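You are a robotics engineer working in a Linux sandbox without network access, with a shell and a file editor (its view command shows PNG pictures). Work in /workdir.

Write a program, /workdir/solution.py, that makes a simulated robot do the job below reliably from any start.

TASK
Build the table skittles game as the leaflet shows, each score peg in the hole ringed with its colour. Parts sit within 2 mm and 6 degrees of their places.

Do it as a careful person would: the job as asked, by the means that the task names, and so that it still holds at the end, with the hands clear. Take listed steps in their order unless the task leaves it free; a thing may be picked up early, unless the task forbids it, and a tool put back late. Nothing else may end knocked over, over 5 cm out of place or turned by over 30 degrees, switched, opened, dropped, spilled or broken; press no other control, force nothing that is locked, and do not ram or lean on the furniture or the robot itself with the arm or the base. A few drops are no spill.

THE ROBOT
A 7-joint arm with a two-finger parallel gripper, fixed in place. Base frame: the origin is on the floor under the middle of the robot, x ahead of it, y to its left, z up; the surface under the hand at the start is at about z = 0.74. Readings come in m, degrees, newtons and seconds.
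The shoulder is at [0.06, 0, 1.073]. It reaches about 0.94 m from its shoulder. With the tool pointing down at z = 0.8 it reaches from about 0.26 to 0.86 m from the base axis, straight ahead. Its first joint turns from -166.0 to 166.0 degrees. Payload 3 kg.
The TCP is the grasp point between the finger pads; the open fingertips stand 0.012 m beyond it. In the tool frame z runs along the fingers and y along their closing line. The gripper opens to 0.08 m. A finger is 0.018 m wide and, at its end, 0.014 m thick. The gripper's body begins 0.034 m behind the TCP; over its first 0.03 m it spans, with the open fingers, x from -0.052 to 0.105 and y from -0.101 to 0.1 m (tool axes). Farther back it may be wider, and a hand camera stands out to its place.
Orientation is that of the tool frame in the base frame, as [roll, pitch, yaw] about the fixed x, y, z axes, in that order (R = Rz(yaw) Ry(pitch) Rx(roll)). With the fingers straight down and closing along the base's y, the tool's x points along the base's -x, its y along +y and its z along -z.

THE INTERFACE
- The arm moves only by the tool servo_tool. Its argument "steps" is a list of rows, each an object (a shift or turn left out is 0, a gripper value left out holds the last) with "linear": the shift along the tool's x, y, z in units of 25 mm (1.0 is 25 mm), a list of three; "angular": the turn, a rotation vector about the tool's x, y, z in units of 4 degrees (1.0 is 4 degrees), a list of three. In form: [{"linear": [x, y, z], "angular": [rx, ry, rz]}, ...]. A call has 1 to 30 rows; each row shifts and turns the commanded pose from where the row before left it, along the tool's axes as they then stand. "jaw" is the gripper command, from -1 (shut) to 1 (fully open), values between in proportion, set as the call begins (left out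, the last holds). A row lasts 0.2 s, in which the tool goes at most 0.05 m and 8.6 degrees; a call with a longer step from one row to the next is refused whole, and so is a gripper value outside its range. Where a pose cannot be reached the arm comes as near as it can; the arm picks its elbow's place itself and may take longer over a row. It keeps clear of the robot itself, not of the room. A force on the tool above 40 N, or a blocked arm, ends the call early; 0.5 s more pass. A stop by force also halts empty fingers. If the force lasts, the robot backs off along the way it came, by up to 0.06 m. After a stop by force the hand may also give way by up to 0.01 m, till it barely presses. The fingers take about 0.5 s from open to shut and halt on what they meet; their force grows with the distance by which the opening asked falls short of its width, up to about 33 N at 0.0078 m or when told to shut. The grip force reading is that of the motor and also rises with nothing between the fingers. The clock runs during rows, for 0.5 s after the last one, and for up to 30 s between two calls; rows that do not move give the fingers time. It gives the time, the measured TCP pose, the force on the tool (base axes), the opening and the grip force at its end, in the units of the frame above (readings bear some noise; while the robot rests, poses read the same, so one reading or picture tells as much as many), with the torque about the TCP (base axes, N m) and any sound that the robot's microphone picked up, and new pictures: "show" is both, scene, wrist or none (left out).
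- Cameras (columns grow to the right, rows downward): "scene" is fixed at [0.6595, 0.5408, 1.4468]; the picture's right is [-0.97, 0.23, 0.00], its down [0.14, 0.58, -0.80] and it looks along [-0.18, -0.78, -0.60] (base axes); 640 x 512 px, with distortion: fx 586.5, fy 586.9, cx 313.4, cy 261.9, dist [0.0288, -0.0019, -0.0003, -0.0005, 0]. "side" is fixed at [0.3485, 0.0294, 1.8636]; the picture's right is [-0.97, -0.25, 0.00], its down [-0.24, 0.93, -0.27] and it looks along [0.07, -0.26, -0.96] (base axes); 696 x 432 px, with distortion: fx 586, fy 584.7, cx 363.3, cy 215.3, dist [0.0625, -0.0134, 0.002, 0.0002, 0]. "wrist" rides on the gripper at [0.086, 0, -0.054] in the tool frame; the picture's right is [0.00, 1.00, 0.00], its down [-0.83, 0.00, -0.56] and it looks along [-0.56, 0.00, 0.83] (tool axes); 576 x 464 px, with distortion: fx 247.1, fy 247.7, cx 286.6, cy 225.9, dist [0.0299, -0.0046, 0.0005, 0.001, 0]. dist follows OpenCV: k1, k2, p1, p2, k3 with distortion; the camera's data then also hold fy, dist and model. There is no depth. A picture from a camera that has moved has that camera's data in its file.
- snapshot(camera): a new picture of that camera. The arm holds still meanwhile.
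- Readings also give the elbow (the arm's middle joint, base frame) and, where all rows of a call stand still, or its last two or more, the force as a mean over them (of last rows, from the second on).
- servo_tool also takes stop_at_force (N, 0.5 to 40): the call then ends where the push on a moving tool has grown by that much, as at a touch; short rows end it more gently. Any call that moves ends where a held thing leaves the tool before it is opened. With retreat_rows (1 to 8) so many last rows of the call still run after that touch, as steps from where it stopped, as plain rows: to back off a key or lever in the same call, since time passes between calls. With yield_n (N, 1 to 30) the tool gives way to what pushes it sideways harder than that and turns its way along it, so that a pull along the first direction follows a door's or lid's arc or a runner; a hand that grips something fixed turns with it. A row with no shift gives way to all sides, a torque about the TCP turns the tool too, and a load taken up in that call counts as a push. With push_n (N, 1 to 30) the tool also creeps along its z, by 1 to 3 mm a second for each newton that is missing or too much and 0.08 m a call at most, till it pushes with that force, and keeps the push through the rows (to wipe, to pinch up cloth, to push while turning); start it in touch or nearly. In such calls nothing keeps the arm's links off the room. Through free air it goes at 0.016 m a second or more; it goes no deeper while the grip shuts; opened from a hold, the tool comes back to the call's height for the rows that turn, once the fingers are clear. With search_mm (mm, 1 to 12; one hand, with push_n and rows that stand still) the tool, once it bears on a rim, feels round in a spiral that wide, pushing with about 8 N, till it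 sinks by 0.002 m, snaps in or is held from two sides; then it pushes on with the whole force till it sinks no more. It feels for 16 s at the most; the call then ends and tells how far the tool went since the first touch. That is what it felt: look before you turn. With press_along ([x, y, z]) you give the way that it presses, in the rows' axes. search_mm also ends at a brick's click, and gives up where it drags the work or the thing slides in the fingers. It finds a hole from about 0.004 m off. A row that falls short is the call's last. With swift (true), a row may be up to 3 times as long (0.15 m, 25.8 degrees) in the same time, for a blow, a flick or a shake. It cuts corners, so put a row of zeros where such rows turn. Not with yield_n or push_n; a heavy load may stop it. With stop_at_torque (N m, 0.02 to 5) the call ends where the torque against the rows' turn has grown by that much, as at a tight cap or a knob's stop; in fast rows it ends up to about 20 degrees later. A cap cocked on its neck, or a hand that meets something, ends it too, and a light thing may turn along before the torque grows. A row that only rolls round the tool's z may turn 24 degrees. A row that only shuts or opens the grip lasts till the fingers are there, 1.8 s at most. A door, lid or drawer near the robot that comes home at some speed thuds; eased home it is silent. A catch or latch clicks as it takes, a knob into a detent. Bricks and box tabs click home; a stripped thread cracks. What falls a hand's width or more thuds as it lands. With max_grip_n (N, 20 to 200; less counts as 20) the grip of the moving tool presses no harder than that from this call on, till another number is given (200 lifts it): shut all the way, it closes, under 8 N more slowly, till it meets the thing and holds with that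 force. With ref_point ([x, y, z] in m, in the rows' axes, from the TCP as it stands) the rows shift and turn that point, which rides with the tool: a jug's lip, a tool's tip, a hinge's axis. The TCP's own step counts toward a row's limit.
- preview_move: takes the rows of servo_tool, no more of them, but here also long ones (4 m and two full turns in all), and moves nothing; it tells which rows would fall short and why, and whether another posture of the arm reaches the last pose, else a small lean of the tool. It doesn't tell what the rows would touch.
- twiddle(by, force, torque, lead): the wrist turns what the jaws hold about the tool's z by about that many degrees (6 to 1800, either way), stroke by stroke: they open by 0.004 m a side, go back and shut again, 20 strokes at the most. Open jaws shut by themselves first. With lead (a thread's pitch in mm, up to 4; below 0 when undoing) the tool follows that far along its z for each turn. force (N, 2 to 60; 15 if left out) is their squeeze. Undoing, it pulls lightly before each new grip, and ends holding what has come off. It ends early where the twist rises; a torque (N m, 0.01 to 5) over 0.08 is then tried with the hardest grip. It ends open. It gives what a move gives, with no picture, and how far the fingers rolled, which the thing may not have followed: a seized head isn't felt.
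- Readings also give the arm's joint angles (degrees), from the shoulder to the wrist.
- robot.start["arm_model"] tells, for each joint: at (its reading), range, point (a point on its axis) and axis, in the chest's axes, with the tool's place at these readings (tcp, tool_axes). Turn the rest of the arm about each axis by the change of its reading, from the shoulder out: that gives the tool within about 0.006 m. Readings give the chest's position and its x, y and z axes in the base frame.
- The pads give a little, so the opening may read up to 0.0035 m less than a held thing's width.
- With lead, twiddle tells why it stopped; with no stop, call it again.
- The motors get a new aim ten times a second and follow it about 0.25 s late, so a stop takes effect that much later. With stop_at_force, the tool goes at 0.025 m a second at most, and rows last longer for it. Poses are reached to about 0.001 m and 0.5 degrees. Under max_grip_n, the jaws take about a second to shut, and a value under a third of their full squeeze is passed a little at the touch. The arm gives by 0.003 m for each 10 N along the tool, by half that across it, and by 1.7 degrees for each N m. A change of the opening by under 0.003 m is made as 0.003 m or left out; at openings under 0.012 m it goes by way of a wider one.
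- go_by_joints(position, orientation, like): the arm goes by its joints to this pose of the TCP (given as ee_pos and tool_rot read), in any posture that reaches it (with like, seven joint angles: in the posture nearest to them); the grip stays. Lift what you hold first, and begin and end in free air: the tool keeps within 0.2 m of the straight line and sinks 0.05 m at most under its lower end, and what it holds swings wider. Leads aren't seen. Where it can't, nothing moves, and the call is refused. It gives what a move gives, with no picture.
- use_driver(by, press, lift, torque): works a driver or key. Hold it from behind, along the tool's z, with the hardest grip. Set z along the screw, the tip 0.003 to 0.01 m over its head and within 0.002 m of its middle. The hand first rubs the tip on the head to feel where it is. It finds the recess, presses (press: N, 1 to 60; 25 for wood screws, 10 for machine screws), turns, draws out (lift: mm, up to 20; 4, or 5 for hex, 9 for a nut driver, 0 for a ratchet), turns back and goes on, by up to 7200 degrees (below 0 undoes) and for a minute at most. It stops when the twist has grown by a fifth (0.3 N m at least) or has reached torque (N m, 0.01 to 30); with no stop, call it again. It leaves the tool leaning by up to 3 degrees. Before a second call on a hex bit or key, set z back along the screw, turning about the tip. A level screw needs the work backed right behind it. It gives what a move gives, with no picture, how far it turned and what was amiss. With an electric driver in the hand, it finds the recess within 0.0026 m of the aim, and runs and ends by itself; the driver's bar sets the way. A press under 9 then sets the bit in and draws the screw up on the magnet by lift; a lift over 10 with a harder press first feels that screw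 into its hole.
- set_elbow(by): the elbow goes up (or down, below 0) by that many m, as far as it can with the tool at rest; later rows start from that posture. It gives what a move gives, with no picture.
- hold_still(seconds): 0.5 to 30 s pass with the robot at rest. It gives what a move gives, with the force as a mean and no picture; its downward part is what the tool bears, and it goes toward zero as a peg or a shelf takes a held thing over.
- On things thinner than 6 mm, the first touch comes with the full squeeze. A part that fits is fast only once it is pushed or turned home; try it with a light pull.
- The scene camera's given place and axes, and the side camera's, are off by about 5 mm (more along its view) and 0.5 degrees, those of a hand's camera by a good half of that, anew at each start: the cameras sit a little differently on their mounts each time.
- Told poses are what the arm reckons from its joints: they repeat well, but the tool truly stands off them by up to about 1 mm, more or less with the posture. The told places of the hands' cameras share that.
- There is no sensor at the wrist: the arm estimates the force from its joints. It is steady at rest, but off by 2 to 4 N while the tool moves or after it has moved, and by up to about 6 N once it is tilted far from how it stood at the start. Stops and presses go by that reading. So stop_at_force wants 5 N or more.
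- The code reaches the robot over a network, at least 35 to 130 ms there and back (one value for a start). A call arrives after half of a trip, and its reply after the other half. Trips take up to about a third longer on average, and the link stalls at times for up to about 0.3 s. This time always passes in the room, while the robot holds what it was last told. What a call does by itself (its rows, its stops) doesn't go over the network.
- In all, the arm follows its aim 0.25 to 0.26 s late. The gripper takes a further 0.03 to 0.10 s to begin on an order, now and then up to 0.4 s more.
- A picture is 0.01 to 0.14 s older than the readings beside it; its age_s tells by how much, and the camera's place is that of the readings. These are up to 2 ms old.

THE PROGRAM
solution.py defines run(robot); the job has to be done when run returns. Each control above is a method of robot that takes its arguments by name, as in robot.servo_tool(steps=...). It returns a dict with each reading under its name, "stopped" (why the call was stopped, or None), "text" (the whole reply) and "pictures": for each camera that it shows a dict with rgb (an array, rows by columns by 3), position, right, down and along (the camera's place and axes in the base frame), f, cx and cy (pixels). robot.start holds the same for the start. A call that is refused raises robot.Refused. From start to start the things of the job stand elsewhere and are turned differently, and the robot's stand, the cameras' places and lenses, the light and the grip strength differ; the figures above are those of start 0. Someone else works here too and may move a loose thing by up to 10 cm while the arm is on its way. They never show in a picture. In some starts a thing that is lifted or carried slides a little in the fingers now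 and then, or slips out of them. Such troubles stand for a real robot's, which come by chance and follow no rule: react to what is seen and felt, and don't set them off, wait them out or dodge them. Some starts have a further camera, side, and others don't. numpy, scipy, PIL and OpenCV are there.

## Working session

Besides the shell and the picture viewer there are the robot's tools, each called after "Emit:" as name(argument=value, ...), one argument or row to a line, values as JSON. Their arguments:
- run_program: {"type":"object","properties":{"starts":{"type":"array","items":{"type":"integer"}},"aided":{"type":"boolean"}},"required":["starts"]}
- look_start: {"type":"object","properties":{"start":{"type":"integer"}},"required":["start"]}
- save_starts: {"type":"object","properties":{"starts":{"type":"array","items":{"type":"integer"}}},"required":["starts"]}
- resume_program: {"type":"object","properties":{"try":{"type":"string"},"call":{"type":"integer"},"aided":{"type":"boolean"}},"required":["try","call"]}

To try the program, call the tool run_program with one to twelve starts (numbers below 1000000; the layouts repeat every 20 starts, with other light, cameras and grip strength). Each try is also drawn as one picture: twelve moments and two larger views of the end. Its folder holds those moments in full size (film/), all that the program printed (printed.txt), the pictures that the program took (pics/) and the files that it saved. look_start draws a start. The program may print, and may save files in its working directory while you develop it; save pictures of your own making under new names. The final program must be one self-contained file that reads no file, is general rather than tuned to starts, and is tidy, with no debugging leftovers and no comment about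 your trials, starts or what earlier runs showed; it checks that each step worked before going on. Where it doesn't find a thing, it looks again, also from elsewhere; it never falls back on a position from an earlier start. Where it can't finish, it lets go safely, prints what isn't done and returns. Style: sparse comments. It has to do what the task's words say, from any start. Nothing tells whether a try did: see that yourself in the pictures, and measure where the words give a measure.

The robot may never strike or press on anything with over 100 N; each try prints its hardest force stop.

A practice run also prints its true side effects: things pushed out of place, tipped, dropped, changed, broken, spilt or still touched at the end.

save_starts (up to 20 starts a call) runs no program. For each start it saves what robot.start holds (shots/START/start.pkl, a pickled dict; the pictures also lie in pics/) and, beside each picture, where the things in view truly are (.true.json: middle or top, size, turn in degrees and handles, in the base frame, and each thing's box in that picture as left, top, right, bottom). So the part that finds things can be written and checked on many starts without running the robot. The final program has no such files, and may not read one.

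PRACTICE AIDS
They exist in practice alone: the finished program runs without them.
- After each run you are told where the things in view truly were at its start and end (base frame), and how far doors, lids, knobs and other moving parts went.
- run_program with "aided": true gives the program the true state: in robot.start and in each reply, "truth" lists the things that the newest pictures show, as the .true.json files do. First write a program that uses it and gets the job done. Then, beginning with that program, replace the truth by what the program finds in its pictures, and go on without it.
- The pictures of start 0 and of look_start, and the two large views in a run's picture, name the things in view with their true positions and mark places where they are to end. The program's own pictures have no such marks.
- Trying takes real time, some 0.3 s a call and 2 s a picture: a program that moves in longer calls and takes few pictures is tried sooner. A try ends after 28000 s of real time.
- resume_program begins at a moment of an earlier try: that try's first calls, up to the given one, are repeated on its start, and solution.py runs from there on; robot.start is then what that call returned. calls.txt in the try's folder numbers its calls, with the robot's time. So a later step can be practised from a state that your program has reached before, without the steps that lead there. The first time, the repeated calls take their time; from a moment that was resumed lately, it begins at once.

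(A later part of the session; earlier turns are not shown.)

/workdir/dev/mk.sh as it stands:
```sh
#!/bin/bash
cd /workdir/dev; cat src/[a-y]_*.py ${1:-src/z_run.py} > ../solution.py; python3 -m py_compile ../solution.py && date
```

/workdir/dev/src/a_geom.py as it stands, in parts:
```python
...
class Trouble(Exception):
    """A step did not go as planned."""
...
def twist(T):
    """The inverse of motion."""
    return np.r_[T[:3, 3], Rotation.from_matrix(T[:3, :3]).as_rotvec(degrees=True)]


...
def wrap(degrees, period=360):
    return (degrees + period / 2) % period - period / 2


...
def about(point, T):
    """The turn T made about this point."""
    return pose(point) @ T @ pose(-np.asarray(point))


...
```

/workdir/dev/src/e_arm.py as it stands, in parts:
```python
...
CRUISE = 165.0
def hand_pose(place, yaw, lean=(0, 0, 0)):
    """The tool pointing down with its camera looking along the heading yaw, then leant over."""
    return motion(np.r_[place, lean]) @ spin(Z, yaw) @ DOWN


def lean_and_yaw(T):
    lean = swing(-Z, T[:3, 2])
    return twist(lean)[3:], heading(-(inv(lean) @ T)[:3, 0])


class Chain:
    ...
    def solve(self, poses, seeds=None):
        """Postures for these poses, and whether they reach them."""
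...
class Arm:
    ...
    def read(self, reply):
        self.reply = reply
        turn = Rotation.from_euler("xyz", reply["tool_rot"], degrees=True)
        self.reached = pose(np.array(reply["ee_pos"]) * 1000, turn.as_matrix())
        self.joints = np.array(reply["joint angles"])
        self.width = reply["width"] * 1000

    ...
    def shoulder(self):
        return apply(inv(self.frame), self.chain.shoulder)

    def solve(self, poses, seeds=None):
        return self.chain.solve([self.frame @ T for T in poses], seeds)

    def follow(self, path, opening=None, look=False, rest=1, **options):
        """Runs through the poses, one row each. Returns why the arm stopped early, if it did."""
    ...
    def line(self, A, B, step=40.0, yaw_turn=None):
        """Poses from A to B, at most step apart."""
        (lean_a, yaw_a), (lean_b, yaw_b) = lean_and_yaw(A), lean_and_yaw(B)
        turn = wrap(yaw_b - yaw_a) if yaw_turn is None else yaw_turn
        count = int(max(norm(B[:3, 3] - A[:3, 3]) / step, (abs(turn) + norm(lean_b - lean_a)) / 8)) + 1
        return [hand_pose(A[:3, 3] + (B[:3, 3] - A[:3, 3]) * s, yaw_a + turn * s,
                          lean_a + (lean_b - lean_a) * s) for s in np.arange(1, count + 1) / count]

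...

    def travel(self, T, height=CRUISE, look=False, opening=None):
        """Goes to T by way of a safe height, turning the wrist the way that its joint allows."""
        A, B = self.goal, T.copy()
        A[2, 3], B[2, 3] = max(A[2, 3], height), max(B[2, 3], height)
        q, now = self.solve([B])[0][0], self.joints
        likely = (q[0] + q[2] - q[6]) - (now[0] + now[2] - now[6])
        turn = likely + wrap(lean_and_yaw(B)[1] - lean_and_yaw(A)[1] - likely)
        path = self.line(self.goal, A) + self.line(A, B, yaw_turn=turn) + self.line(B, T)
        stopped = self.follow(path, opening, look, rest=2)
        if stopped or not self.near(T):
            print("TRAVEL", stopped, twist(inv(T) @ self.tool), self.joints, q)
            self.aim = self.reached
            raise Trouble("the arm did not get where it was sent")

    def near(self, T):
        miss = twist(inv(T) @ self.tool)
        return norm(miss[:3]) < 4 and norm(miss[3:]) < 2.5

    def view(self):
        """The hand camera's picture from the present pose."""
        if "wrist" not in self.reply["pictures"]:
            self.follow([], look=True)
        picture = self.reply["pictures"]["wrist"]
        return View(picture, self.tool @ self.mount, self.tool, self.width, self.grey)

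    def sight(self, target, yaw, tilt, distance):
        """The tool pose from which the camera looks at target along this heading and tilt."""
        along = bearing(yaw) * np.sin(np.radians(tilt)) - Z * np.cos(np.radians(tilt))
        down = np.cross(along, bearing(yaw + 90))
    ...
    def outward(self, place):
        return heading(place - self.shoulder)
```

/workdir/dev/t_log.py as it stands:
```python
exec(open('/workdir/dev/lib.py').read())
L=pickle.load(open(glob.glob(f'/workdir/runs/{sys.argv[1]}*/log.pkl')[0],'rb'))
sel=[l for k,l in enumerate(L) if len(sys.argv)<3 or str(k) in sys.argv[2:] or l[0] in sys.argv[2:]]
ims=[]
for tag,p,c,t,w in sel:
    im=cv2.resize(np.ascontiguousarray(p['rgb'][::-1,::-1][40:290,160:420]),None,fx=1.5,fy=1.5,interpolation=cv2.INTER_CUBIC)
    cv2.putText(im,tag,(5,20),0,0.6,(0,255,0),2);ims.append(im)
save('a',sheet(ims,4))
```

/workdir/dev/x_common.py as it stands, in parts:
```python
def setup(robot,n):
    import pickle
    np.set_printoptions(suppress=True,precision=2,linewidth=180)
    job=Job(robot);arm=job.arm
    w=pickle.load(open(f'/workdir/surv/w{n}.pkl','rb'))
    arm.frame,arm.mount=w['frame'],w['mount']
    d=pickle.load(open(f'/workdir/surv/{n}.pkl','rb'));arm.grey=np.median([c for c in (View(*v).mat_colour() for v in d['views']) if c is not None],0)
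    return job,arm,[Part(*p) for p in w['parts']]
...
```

Emit:
run_program(
  starts=[0],
)

```text
start 0: the program crashed; ended at 146 s after 59 calls; force stops 0; side effects: game long0 is still touched; picture: runs/012_start0/film.png
truly, at the start (base frame, m): skittle table middle [0.414, -0.272, 0.758], turned -135.0 degrees; corner post middle [0.79, -0.016, 0.764], turned 18.0 degrees; corner post middle [0.672, 0.014, 0.773], turned 140.0 degrees; corner post middle [0.624, -0.162, 0.773], turned 133.0 degrees; corner post middle [0.617, -0.235, 0.773], turned 82.0 degrees; long rail middle [0.499, 0.025, 0.766], turned -135.0 degrees; short rail middle [0.686, -0.044, 0.763], turned 46.0 degrees; long rail middle [0.528, -0.005, 0.766], turned -135.0 degrees; short rail middle [0.588, -0.064, 0.766], turned -135.0 degrees; small skittle middle [0.156, -0.322, 0.78], turned -163.0 degrees; small skittle middle [0.257, -0.404, 0.78], turned 66.0 degrees; small skittle middle [0.12, -0.591, 0.771], turned 107.0 degrees; small skittle middle [0.011, -0.493, 0.771], turned 180.0 degrees; king skittle middle [0.207, -0.311, 0.786], turned 67.0 degrees; small skittle middle [0.175, -0.633, 0.771], turned -109.0 degrees; small skittle middle [0.187, -0.38, 0.78], turned 30.0 degrees
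truly, at the end (base frame, m): skittle table middle [0.414, -0.273, 0.758], turned -135.0 degrees; corner post middle [0.545, -0.256, 0.781], turned 135.0 degrees; corner post middle [0.433, -0.142, 0.781], turned -135.0 degrees; corner post middle [0.396, -0.404, 0.781], turned 45.0 degrees; corner post middle [0.283, -0.29, 0.781], turned -45.0 degrees; long rail middle [0.361, -0.214, 0.9], turned -131.0 degrees; short rail middle [0.686, -0.044, 0.763], turned 46.0 degrees; long rail middle [0.47, -0.33, 0.781], turned -135.0 degrees; short rail middle [0.588, -0.064, 0.766], turned -135.0 degrees; small skittle middle [0.156, -0.322, 0.78], turned -163.0 degrees; small skittle middle [0.257, -0.404, 0.78], turned 66.0 degrees; small skittle middle [0.12, -0.591, 0.771], turned 107.0 degrees; small skittle middle [0.011, -0.493, 0.771], turned 180.0 degrees; king skittle middle [0.207, -0.311, 0.786], turned 67.0 degrees; small skittle middle [0.175, -0.633, 0.771], turned -109.0 degrees; small skittle middle [0.187, -0.38, 0.78], turned 30.0 degrees
post w 21.6 21.6 inhand [-0.52  0.27  0.26  0.23  0.51  0.47] q 0.42
   board [ 0.12  0.3  -0.03] [0.99] [101]
   pre [ 0.62  0.5  13.37 -0.13 -0.04 -0.4 ] end [0.41 0.29 9.37] [ 0.1 -1.1  0.5] [-0.18, 0.02, 0.03]
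   search [ 0.91  1.2  -0.33] [ 0.3 -2.8  7.3] stopped in row 3: it sank and bears again, or is held from two sides; 
post w 21.8 21.8 inhand [-0.48  0.22  0.5   0.21  0.43  0.4 ] q 0.41
   board [ 0.35  1.27 -0.35] [1.] [33]
   pre [-0.51 -0.4  12.76  0.03  0.07  0.11] end [-0.22  0.02  0.16] [ 0.7 -1.1  1.5] [-0.02, -0.17, 0.24]
post w 21.8 21.8 inhand [-0.31  0.3   0.48 -0.05  0.11  0.23] q 0.38
   board [ 0.24  0.9  -0.36] [0.99] [106]
   pre [-0.37  0.02 12.34  0.07  0.08 -0.09] end [-0.15  0.09 -0.06] [-0.1 -0.1  1.1] [-0.12, -0.09, -0.08]
post w 21.6 21.6 inhand [-0.7   0.21  0.33  0.51 -0.48  0.46] q 0.65
   board [ 0.2   1.36 -0.3 ] [1.] [19]
   pre [-0.47 -0.81 13.74  0.12 -0.05 -0.05] end [-0.18 -0.1  -0.16] [0.1 0.1 0.5] [-0.01, 0.1, 0.12]
rail w 7.6 7.6 inhand [-0.01  0.2   0.34  0.21  0.09  0.2 ] q 0.60
   board [ 0.18  1.57 -0.36] [1.] [107]
   pre [-0.35 -0.28 41.42 -0.2   0.1  -0.05] end [ 0.02 -0.07  0.22] [ 0.1 -1.3  1.1] [-0.14, -0.08, 0.09]
rail w 7.6 7.6 inhand [-0.01  0.17  0.01  0.14  0.07  0.22] q 0.58
TRAVEL None [  3.11   0.14 -55.85  -0.04  -0.19  -4.07] [-163.8   20.5  122.9  159.9  -31.4   35.7  118.6] [-40.86 -12.47   5.52 161.57   1.52  30.82  98.72]
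Traceback (most recent call last):
  File "solution.py", line 1033, in run
    place(arm,p,hold,seat,38,18,'rail',parts)
    ~~~~~^^^^^^^^^^^^^^^^^^^^^^^^^^^^^^^^^^^^
  File "<string>", line 32, in place
  File "solution.py", line 961, in travel
    raise Trouble("the arm did not get where it was sent")
<run_path>.Trouble: the arm did not get where it was sent
```

```bash
cd /workdir; head -c 1500 runs/012_start0/calls.txt; ls runs/012_start0; tail -5 runs/012_start0/calls.txt | cut -c1-400
```

```text
1 6.1 s servo_tool
2 8.3 s servo_tool
3 9.7 s servo_tool
4 11.3 s servo_tool
5 16.2 s servo_tool
6 17.9 s servo_tool
7 19.6 s servo_tool
8 20.4 s servo_tool
9 24.2 s servo_tool
10 25.0 s servo_tool
11 26.3 s servo_tool
12 27.9 s servo_tool
13 34.4 s servo_tool
14 36.4 s servo_tool
15 37.8 s servo_tool
16 39.4 s servo_tool
17 43.8 s servo_tool
18 45.4 s servo_tool
19 48.1 s servo_tool
20 48.9 s servo_tool
21 50.1 s servo_tool
22 51.8 s servo_tool
23 56.2 s servo_tool
24 58.2 s servo_tool
25 59.7 s servo_tool
26 61.3 s servo_tool
27 65.4 s servo_tool
28 67.1 s servo_tool
29 69.4 s servo_tool
30 70.3 s servo_tool
31 71.3 s servo_tool
32 72.9 s servo_tool
33 76.2 s servo_tool
34 78.2 s servo_tool
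35 79.6 s servo_tool
36 81.3 s servo_tool
37 86.6 s servo_tool
38 88.2 s servo_tool
39 90.7 s servo_tool
40 91.5 s servo_tool
41 92.9 s servo_tool
42 94.5 s servo_tool
43 98.9 s servo_tool
44 101.1 s servo_tool
45 102.5 s servo_tool
46 104.1 s servo_tool
47 107.8 s servo_tool
48 109.5 s servo_tool
49 114.8 s servo_tool
50 115.7 s servo_tool
51 116.7 s servo_tool
52 118.3 s servo_tool
53 125.0 s servo_tool
54 130.2 s servo_tool
55 132.4 s servo_tool
56 133.8 s servo_tool
57 135.5 s servo_tool
58 142.2 s servo_tool
59 146.4 s servo_tool
calls.txt
film
film.png
log.pkl
pics
printed.txt
solution.py
55 132.4 s servo_tool
56 133.8 s servo_tool
57 135.5 s servo_tool
58 142.2 s servo_tool
59 146.4 s servo_tool
```

View /workdir/runs/012_start0/film.png

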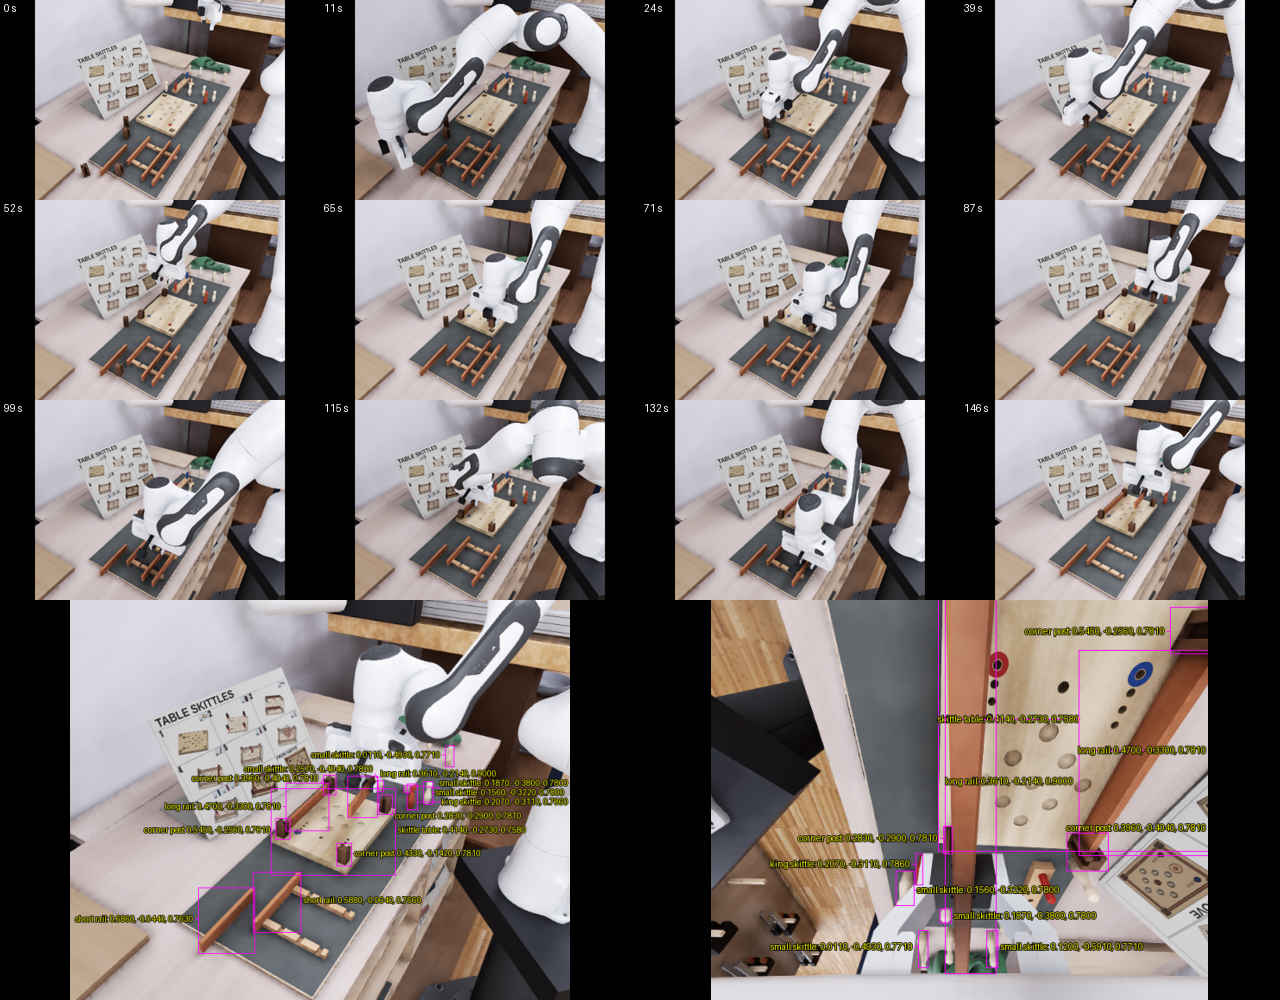

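```bash
cd /workdir; cat > dev/x_p3.py <<'E'
exec(open('/workdir/dev/x_common.py').read())
def run(robot):
    job,arm,parts=setup(robot,0)
    for place in ([0,-80,165],[-300,0,165]):
        place=np.array(place,float);o=arm.outward(place)
        arm.travel(hand_pose(place,o));print('r',norm(place[:2]-arm.shoulder[:2]),arm.joints)
        for d in (-40,-70,-85,-100,-110,-60,0,'e',100,150,175,190,200,100,0,'e'):
            if d=='e':
                arm.read(robot.set_elbow(by=0.3));print('  elbow',arm.joints,twist(inv(arm.aim)@arm.reached),arm.reply['stopped']);continue
            T=hand_pose(place,o+d);prev=lean_and_yaw(arm.goal)[1]
            arm.follow(arm.line(arm.goal,T));print(d,arm.joints,arm.solve([T])[0][0].round(),norm(twist(inv(T)@arm.tool)).round(1))
    print(arm.reply['text'])
E
dev/mk.sh x_p3.py
```

```text
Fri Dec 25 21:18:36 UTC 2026
```

Emit:
run_program(
  starts=[0],
)

```text
start 0: the program ran to its end; ended at 68 s after 34 calls; force stops 0; side effects: none; picture: runs/013_start0/film.png
truly, at the start (base frame, m): skittle table middle [0.414, -0.272, 0.758], turned -135.0 degrees; corner post middle [0.79, -0.016, 0.764], turned 18.0 degrees; corner post middle [0.672, 0.014, 0.773], turned 140.0 degrees; corner post middle [0.624, -0.162, 0.773], turned 133.0 degrees; corner post middle [0.617, -0.235, 0.773], turned 82.0 degrees; long rail middle [0.499, 0.025, 0.766], turned -135.0 degrees; short rail middle [0.686, -0.044, 0.763], turned 46.0 degrees; long rail middle [0.528, -0.005, 0.766], turned -135.0 degrees; short rail middle [0.588, -0.064, 0.766], turned -135.0 degrees; small skittle middle [0.156, -0.322, 0.78], turned -163.0 degrees; small skittle middle [0.257, -0.404, 0.78], turned 66.0 degrees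; small skittle middle [0.12, -0.591, 0.771], turned 107.0 degrees; small skittle middle [0.011, -0.493, 0.771], turned 180.0 degrees; king skittle middle [0.207, -0.311, 0.786], turned 67.0 degrees; small skittle middle [0.175, -0.633, 0.771], turned -109.0 degrees; small skittle middle [0.187, -0.38, 0.78], turned 30.0 degrees
truly, at the end (base frame, m): skittle table middle [0.414, -0.272, 0.758], turned -135.0 degrees; corner post middle [0.79, -0.016, 0.764], turned 18.0 degrees; corner post middle [0.672, 0.014, 0.773], turned 140.0 degrees; corner post middle [0.624, -0.162, 0.773], turned 133.0 degrees; corner post middle [0.617, -0.235, 0.773], turned 82.0 degrees; long rail middle [0.499, 0.025, 0.766], turned -135.0 degrees; short rail middle [0.686, -0.044, 0.763], turned 46.0 degrees; long rail middle [0.528, -0.005, 0.766], turned -135.0 degrees; short rail middle [0.588, -0.064, 0.766], turned -135.0 degrees; small skittle middle [0.156, -0.322, 0.78], turned -163.0 degrees; small skittle middle [0.257, -0.404, 0.78], turned 66.0 degrees; small skittle middle [0.12, -0.591, 0.771], turned 107.0 degrees; small skittle middle [0.011, -0.493, 0.771], turned 180.0 degrees; king skittle middle [0.207, -0.311, 0.786], turned 67.0 degrees; small skittle middle [0.175, -0.633, 0.771], turned -109.0 degrees; small skittle middle [0.187, -0.38, 0.78], turned 30.0 degrees
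    0.   31. -175.] 0.5
190 [ -35.3  -12.5   -0.8  161.7   -0.3   30.8 -189.7] [ -31.  -13.   -5.  162.   -2.   31. -188.] 0.8
200 [ -33.8  -12.5   -2.5  161.7   -1.1   30.8 -199. ] [ -26.  -13.  -11.  162.   -4.   31. -197.] 0.7
100 [ -46.7  -12.8   11.8  161.7    4.7   31.1 -103.2] [ -36.  -13.    0.  162.    0.   31. -100.] 0.6
0 [-59.7 -13.8  26.  161.6  11.9  31.4  -8.5] [-36. -13.   0. 162.   0.  31.  -0.] 1.0
  elbow [-59.7 -13.8  26.  161.6  11.9  31.4  -8.6] [-0.24 -0.87 -0.01 -0.07  0.01 -0.06] None
r 568.6434135939704 [-44.9  21.7  39.4 122.3 -20.2  42.5  13.9]
-40 [-37.5  19.8  31.7 122.7 -15.3  41.2  50.5] [ -6.  17.   0. 123.   0.  40.  40.] 2.0
-70 [-33.7  19.1  28.  122.7 -13.3  41.1  79.2] [ -6.  17.   0. 123.   0.  40.  70.] 1.3
-85 [-31.   18.6  25.2 122.7 -11.8  40.8  93.1] [ -6.  17.   0. 123.   0.  40.  85.] 1.4
-100 [-28.4  18.2  22.5 122.8 -10.3  40.7 107.1] [ -1.  17.  -6. 123.   2.  40.  98.] 1.1
-110 [-26.7  17.9  20.7 122.8  -9.4  40.6 116.5] [  5.  17. -11. 123.   5.  40. 107.] 1.4
-60 [-34.5  19.1  28.7 122.8 -13.6  41.1  69.3] [ -6.  17.   0. 123.   0.  40.  60.] 1.2
0 [-43.9  21.4  38.4 122.4 -19.7  42.3  13.4] [ -6.  17.   0. 123.   0.  40.  -0.] 0.9
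  elbow [-34.   19.   28.2 122.7 -13.5  41.2   9.3] [-0.21 -0.68  0.04  0.02  0.02  0.08] None
100 [-47.7  22.5  42.3 122.2 -22.3  42.9 -84.8] [  -6.   17.    0.  123.    0.   40. -100.] 1.3
150 [ -54.9   25.8   50.   121.8  -28.8   44.5 -130.4] [  -6.   17.    0.  123.    0.   40. -150.] 1.0
175 [ -59.6   28.9   55.2  121.2  -33.6   46.4 -152.3] [  -6.   17.    0.  123.    0.   40. -175.] 1.4
190 [ -61.8   30.4   57.6  121.2  -35.9   47.2 -165.8] [ -12.   17.    6.  123.   -2.   40. -188.] 1.5
200 [ -62.9   31.7   59.   120.8  -37.5   48.2 -174.8] [ -17.   17.   11.  123.   -5.   40. -197.] 1.2
100 [-46.3  22.1  40.9 122.3 -21.4  42.7 -85.2] [  -6.   17.    0.  123.    0.   40. -100.] 1.0
0 [-30.2  18.4  24.4 122.8 -11.7  40.8   8.3] [ -6.  17.   0. 123.   0.  40.  -0.] 0.9
  elbow [-30.2  18.4  24.4 122.8 -11.8  40.9   8.3] [-0.52 -0.75  0.24  0.22 -0.08  0.18] None
time: 67.9
ee_pos: [0.6262, -0.0606, 0.905]
tool_rot: [-179.8, 0.1, 173.8]
wrist_force: [-0.2, 0.3, 0.5]
torque: [-0.19, -0.16, -0.16]
width: 0.0801
grasp_force: 0.0
joint angles: [-30.2, 18.4, 24.4, 122.8, -11.8, 40.9, 8.3]
elbow: [0.2248, -0.057, 1.3489]
out of reach, approached as far as the arm can: row 1
chest position: [0.0002, -0.0002, 1.0731]
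chest axes: [[1.0, 0.0, 0.0], [0.0, 1.0, 0.0], [0.0, 0.0, 1.0]]
```

```bash
cd /workdir; head -14 runs/013_start0/printed.txt
```

```text
r 366.7285980593971 [-61.  -14.   27.5 161.6  12.1  31.4  -8.5]
-40 [-67.9 -15.   35.2 161.4  16.1  31.9  28.6] [-36. -13.   0. 162.   0.  31.  40.] 0.5
-70 [-71.7 -15.7  39.5 161.3  18.4  32.3  56.9] [-36. -13.   0. 162.   0.  31.  70.] 0.6
-85 [-73.6 -16.   41.7 161.2  19.7  32.6  71.1] [-36. -13.   0. 162.   0.  31.  85.] 0.9
-100 [-77.6 -17.   46.1 160.9  22.6  33.3  84. ] [-41. -13.   5. 162.   2.  31.  98.] 0.5
-110 [-79.  -17.4  47.7 160.9  23.6  33.5  93.4] [-46. -13.  11. 162.   5.  31. 107.] 0.6
-60 [-69.6 -15.2  37.2 161.3  17.2  32.2  47.8] [-36. -13.   0. 162.   0.  31.  60.] 0.5
0 [-60.8 -14.   27.4 161.6  12.1  31.5  -8.6] [-36. -13.   0. 162.   0.  31.  -0.] 0.8
  elbow [-60.8 -13.9  27.4 161.6  12.1  31.5  -8.5] [ 0.45 -0.26  0.39  0.13  0.11  0.04] None
100 [ -47.   -12.7   12.2  161.7    4.7   30.9 -103.1] [ -36.  -13.    0.  162.    0.   31. -100.] 0.7
150 [ -38.8  -12.5    3.2  161.7    1.3   30.9 -150.8] [ -36.  -13.    0.  162.    0.   31. -150.] 0.5
175 [ -37.7  -12.5    1.9  161.7    0.8   30.9 -175.3] [ -36.  -13.    0.  162.    0.   31. -175.] 0.5
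190 [ -35.3  -12.5   -0.8  161.7   -0.3   30.8 -189.7] [ -31.  -13.   -5.  162.   -2.   31. -188.] 0.8
200 [ -33.8  -12.5   -2.5  161.7   -1.1   30.8 -199. ] [ -26.  -13.  -11.  162.   -4.   31. -197.] 0.7
```

```bash
cd /workdir; python3 - <<'E'
p='dev/src/e_arm.py';s=open(p).read()
a=s.index("    def travel(");b=s.index("    def near(")
s=s[:a]+'''    def travel(self, T, height=CRUISE, look=False, opening=None):
        """Goes to T by way of a safe height, turning the wrist the way that its joint allows."""
        A, B = self.goal, T.copy()
        A[2, 3], B[2, 3] = max(A[2, 3], height), max(B[2, 3], height)
        q, now = self.solve([B])[0][0], self.joints
        likely = (q[0] + q[2] - q[6]) - (now[0] + now[2] - now[6])
        turn = likely + wrap(lean_and_yaw(B)[1] - lean_and_yaw(A)[1] - likely)
        stopped = self.follow(self.line(self.goal, A) + self.line(A, B, yaw_turn=turn), opening, rest=0)
        if not stopped and abs(self.joints - q).max() > 20:
            self.take_posture(q)
        stopped = stopped or self.follow(self.line(self.goal, T), look=look, rest=2)
        if stopped or not self.near(T):
            print("TRAVEL", stopped, twist(inv(T) @ self.tool), self.joints, q)
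            self.aim = self.reached
            raise Trouble("the arm did not get where it was sent")

    def take_posture(self, joints):
        """Brings the elbow back up; it wanders as the tool is moved about."""
        turn = Rotation.from_matrix(self.aim[:3, :3]).as_euler("xyz", degrees=True)
        t0,j0=self.reply['time'],self.joints
        try:
            self.read(self.robot.go_by_joints(position=(self.aim[:3, 3] / 1000).tolist(),
                                              orientation=turn.tolist(), like=joints.tolist()))
        except self.robot.Refused as e:
            print("REFUSED",e)
        print('   posture %.1fs'%(self.reply['time']-t0),j0.round(),(self.joints-joints).round(),twist(inv(self.aim)@self.reached),self.reply['stopped'])

'''+s[b:]
open(p,'w').write(s)
E
dev/mk.sh x_p2.py
```

```text
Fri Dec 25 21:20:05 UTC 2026
```

Emit:
run_program(
  starts=[0],
)

```text
start 0: the program ran to its end; ended at 381 s after 186 calls; force stops 0; side effects: none; picture: runs/014_start0/film.png
truly, at the start (base frame, m): skittle table middle [0.414, -0.272, 0.758], turned -135.0 degrees; corner post middle [0.79, -0.016, 0.764], turned 18.0 degrees; corner post middle [0.672, 0.014, 0.773], turned 140.0 degrees; corner post middle [0.624, -0.162, 0.773], turned 133.0 degrees; corner post middle [0.617, -0.235, 0.773], turned 82.0 degrees; long rail middle [0.499, 0.025, 0.766], turned -135.0 degrees; short rail middle [0.686, -0.044, 0.763], turned 46.0 degrees; long rail middle [0.528, -0.005, 0.766], turned -135.0 degrees; short rail middle [0.588, -0.064, 0.766], turned -135.0 degrees; small skittle middle [0.156, -0.322, 0.78], turned -163.0 degrees; small skittle middle [0.257, -0.404, 0.78], turned 66.0 degrees;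 small skittle middle [0.12, -0.591, 0.771], turned 107.0 degrees; small skittle middle [0.011, -0.493, 0.771], turned 180.0 degrees; king skittle middle [0.207, -0.311, 0.786], turned 67.0 degrees; small skittle middle [0.175, -0.633, 0.771], turned -109.0 degrees; small skittle middle [0.187, -0.38, 0.78], turned 30.0 degrees
truly, at the end (base frame, m): skittle table middle [0.414, -0.272, 0.758], turned -135.0 degrees; corner post middle [0.545, -0.254, 0.781], turned 135.0 degrees; corner post middle [0.432, -0.141, 0.781], turned -135.0 degrees; corner post middle [0.396, -0.403, 0.781], turned 45.0 degrees; corner post middle [0.283, -0.29, 0.781], turned -45.0 degrees; long rail middle [0.357, -0.215, 0.781], turned -135.0 degrees; short rail middle [0.339, -0.346, 0.781], turned 135.0 degrees; long rail middle [0.471, -0.329, 0.781], turned -135.0 degrees; short rail middle [0.488, -0.198, 0.781], turned -45.0 degrees; small skittle middle [0.358, -0.327, 0.795], turned -163.0 degrees; small skittle middle [0.257, -0.404, 0.78], turned 66.0 degrees; small skittle middle [0.12, -0.591, 0.771], turned 107.0 degrees; small skittle middle [0.011, -0.493, 0.771], turned 180.0 degrees; king skittle middle [0.396, -0.29, 0.801], turned 65.0 degrees; small skittle middle [0.175, -0.633, 0.771], turned -109.0 degrees; small skittle middle [0.187, -0.38, 0.78], turned 30.0 degrees
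 -4. -15. -35. 161. -15.  32. 110.] [ 1.  0. -1. -0. -1. -0.  0.] [ 0.04  0.32  0.29 -0.1  -0.1  -0.18] None
   board [-0.34  0.33 -0.  ] [1.] [101]
   pre [-0.29 -0.21 41.23  0.1  -0.1   0.11] end [-0.06 -0.28  0.33] [0.1 0.2 1.3] [0.03, -0.08, 0.18]
   posture 5.0s [-112.  -48.  102.  126.   58.   59.   90.] [ 1.  0. -0. -0. -0.  0. -0.] [-0.16  0.04 -0.18 -0.1  -0.13 -0.05] None
rail w 7.6 7.6 inhand [ 0.13  0.13 -0.12  0.36  0.05 -0.05] q 0.61
   posture 1.8s [ 10.   4. -34. 143.   4.  34.  17.] [ 10.   0. -10.  -0.   1.   0.  -1.] [ 0.25 -0.11  0.34  0.12  0.03 -0.13] None
   board [-0.38  0.35 -0.06] [1.] [122]
   pre [-0.17 -0.16 41.28 -0.03 -0.12  0.18] end [ 0.48  0.05 -0.32] [ 0.6 -0.3  1.7] [-0.17, -0.05, 0.22]
rail w 7.6 7.6 inhand [ 0.03  0.1   0.18 -0.19 -0.13  0.17] q 0.56
   posture 2.3s [ -2.  -1. -49. 148.  -1.  33.  -5.] [ 49.  -1. -49.   0.  -2.  -0.   1.] [ 0.29  0.12 -0.56  0.03 -0.17 -0.2 ] None
   board [ 0.32 -0.33 -0.02] [1.] [70]
   pre [-0.08 -0.67 41.42  0.27 -0.03  0.16] end [-0.62  0.18  0.12] [-0.2 -0.4  0.8] [-0.15, -0.11, 0.02]
   posture 2.2s [-23. -23. -49. 165. -31.  35.   2.] [ 2.  0. -2. -0. -1. -0.  1.] [-0.29  0.24  0.4   0.03  0.    0.02] None
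king w 14.0 14.0 inhand [ 0.72  0.27 -0.3   0.1  -0.89  0.  ] q 0.94
   board [ 0.04  0.27 -0.06] [1.] [120]
   pre [ 0.23 -0.33  6.12 -0.   -0.    0.06] end [ 0.02  0.17 -0.28] [ 1.4 -0.8  5.8] [0.0, 0.04, 0.24]
skittle w 13.7 13.7 inhand [ 0.13  0.29 -0.58 -0.3  -0.48  0.  ] q 0.61
   board [-0.05 -0.08 -0.06] [1.] [117]
   pre [-0.08 -0.09  5.95 -0.   -0.    0.06] end [ 0.56 -0.16 -0.05] [ 0.1 -0.8  1.8] [-0.14, -0.12, 0.01]
skittle w 14.0 14.0 inhand [-0.12  0.23 -0.45  1.08 -0.08  0.  ] q 0.83
   board [-0.16  0.08 -0.02] [1.] [87]
   pre [-1.11 -0.19  6.02 -0.   -0.    0.02] end [-1.32  0.03 -0.08] [ 0.5 -0.4  1.9] [-0.05, -0.08, 0.12]
blue peg w 10.9 10.9 inhand [-0.28  0.29  0.06 -0.2  -0.22  0.  ] q 0.80
   board [-0.22  0.07 -0.09] [1.] [68]
   pre [ 0.74  0.32 13.   -0.   -0.    0.09] end [ 0.53 -0.04 -0.4 ] [ 0.6 -1.8  6.1] [0.15, -0.04, 0.25]
red peg w 10.9 10.9 inhand [-0.53  0.25  0.12 -0.3   0.89 -0.  ] q 0.81
   board [-0.14 -0.16 -0.12] [1.] [27]
   pre [ 0.12 -0.03 13.18 -0.   -0.    0.12] end [ 0.41 -0.17 -0.32] [ 0.9 -0.4  5.8] [-0.02, 0.19, 0.05]
top w 9.0 9.0 inhand [ 0.61  0.1  -0.31 -0.3   0.18 -0.  ] q 0.43
   board [-0.07 -0.   -0.1 ] [1.] [101]
   pre [ 0.39 -0.21 15.63  0.    0.    0.1 ] end [0.11 0.07 0.53] [-0.1 -0.4  0.6] [-0.07, -0.06, -0.01]
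```

```bash
cd /workdir; head -42 runs/014_start0/printed.txt | cut -c1-170; python3 dev/t_log.py 014 "rail lift" "rail in" "king lift" "king in" "king off" "blue peg lift" "blue peg in" "blue peg off" "top lift" "top in" "top off" end
```

```text
   posture 1.6s [-21.  46.  27.  79. -22.  60.  -8.] [-0.  0.  0. -0. -0.  0.  0.] [-0.28  0.43 -0.19 -0.09  0.13 -0.1 ] None
post w 21.8 21.8 inhand [-0.96  0.21  0.46  0.14  0.51  0.02] q 0.52
   board [ 0.16  0.09 -0.04] [0.99] [101]
   pre [ 0.41 -0.13 13.07 -0.13  0.06  0.02] end [-0.57  0.01 -0.23] [ 1.3 -1.4  2. ] [-0.1, -0.23, -0.01]
post w 21.8 21.8 inhand [-0.45  0.27  0.19  0.38 -0.51  0.41] q 0.46
   posture 1.6s [-20.  12. -30. 132.  10.  37.  78.] [ 3.  0. -3. -0.  1.  0. -0.] [-0.11  0.18 -0.16  0.08  0.07  0.2 ] None
   board [ 0.12  0.4  -0.  ] [1.] [35]
   pre [ 0.46 -0.14 13.16 -0.07  0.07 -0.14] end [-0.1  -0.28 -0.24] [0.1 0.1 2. ] [-0.05, 0.08, 0.09]
   posture 1.5s [-19.  24.  22. 113. -13.  45.  51.] [ 0. -0. -0.  0.  0.  0. -0.] [ 0.38  0.11 -0.32  0.03  0.1  -0.03] None
post w 21.8 21.8 inhand [-0.37  0.27  0.55  0.32  0.45  0.28] q 0.43
   board [ 0.12 -0.1  -0.04] [1.] [114]
   pre [ 0.14  0.58 13.14 -0.23  0.08 -0.2 ] end [-0.14  0.72  9.24] [-0.1 -0.1  0.8] [-0.22, 0.11, 0.03]
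   search [-0.42  0.29  0.24] [ 0.6 -1.6  7.2] stopped in row 3: it sank and bears again, or is held from two sides; 
post w 21.6 21.6 inhand [-0.36  0.17  0.2   0.09 -0.34 -0.4 ] q 0.61
   posture 1.6s [-28. -14. -27. 162. -12.  31.  91.] [-0.  0.  0. -0.  0.  0. -0.] [-0.41  0.57 -0.26 -0.02  0.05  0.2 ] None
   board [0.03 0.47 0.05] [1.] [19]
   pre [ 0.05 -0.69 12.94  0.12  0.05 -0.3 ] end [-0.09 -0.12 -0.06] [-0.7  0.   1. ] [-0.22, 0.15, 0.02]
   posture 6.7s [-101.  -16.  102.  142.   26.   37.  116.] [ 68.  27. -65.  -3.  43.  11. -30.] [ 0.12  0.08  0.12  0.   -0.23  0.02] None
rail w 7.6 7.6 inhand [-0.02  0.19  0.41  0.21  0.15  0.2 ] q 0.62
   posture 2.8s [ 29.  28. -68. 130.  38.  46.  70.] [ 0.  0. -0. -0. -0.  0. -0.] [-0.05  0.13 -0.31 -0.   -0.1  -0.14] None
   board [-0.4   0.37 -0.06] [1.] [107]
   pre [-0.28 -0.41 41.02 -0.   -0.1   0.26] end [0.09 0.37 0.22] [ 0.1 -0.4  1.7] [-0.07, 0.05, 0.02]
   posture 1.0s [  90.  -39.  -90.  144.  -55.   51. -183.] [ 79. -40. -82.  -5. -56.  20.  39.] [-0.01 -0.12 -0.19  0.2   0.07  0.03] None
rail w 7.6 7.6 inhand [ 0.    0.23  0.22  0.21 -0.03  0.23] q 0.59
   posture 2.0s [ -4. -15. -35. 161. -15.  32. 110.] [ 1.  0. -1. -0. -1. -0.  0.] [ 0.04  0.32  0.29 -0.1  -0.1  -0.18] None
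   board [-0.34  0.33 -0.  ] [1.] [101]
   pre [-0.29 -0.21 41.23  0.1  -0.1   0.11] end [-0.06 -0.28  0.33] [0.1 0.2 1.3] [0.03, -0.08, 0.18]
   posture 5.0s [-112.  -48.  102.  126.   58.   59.   90.] [ 1.  0. -0. -0. -0.  0. -0.] [-0.16  0.04 -0.18 -0.1  -0.13 -0.05] None
rail w 7.6 7.6 inhand [ 0.13  0.13 -0.12  0.36  0.05 -0.05] q 0.61
   posture 1.8s [ 10.   4. -34. 143.   4.  34.  17.] [ 10.   0. -10.  -0.   1.   0.  -1.] [ 0.25 -0.11  0.34  0.12  0.03 -0.13] None
   board [-0.38  0.35 -0.06] [1.] [122]
   pre [-0.17 -0.16 41.28 -0.03 -0.12  0.18] end [ 0.48  0.05 -0.32] [ 0.6 -0.3  1.7] [-0.17, -0.05, 0.22]
rail w 7.6 7.6 inhand [ 0.03  0.1   0.18 -0.19 -0.13  0.17] q 0.56
   posture 2.3s [ -2.  -1. -49. 148.  -1.  33.  -5.] [ 49.  -1. -49.   0.  -2.  -0.   1.] [ 0.29  0.12 -0.56  0.03 -0.17 -0.2 ] None
   board [ 0.32 -0.33 -0.02] [1.] [70]
   pre [-0.08 -0.67 41.42  0.27 -0.03  0.16] end [-0.62  0.18  0.12] [-0.2 -0.4  0.8] [-0.15, -0.11, 0.02]
   posture 2.2s [-23. -23. -49. 165. -31.  35.   2.] [ 2.  0. -2. -0. -1. -0.  1.] [-0.29  0.24  0.4   0.03  0.    0.02] None
king w 14.0 14.0 inhand [ 0.72  0.27 -0.3   0.1  -0.89  0.  ] q 0.94
   board [ 0.04  0.27 -0.06] [1.] [120]
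   pre [ 0.23 -0.33  6.12 -0.   -0.    0.06] end [ 0.02  0.17 -0.28] [ 1.4 -0.8  5.8] [0.0, 0.04, 0.24]
skittle w 13.7 13.7 inhand [ 0.13  0.29 -0.58 -0.3  -0.48  0.  ] q 0.61
   board [-0.05 -0.08 -0.06] [1.] [117]
```

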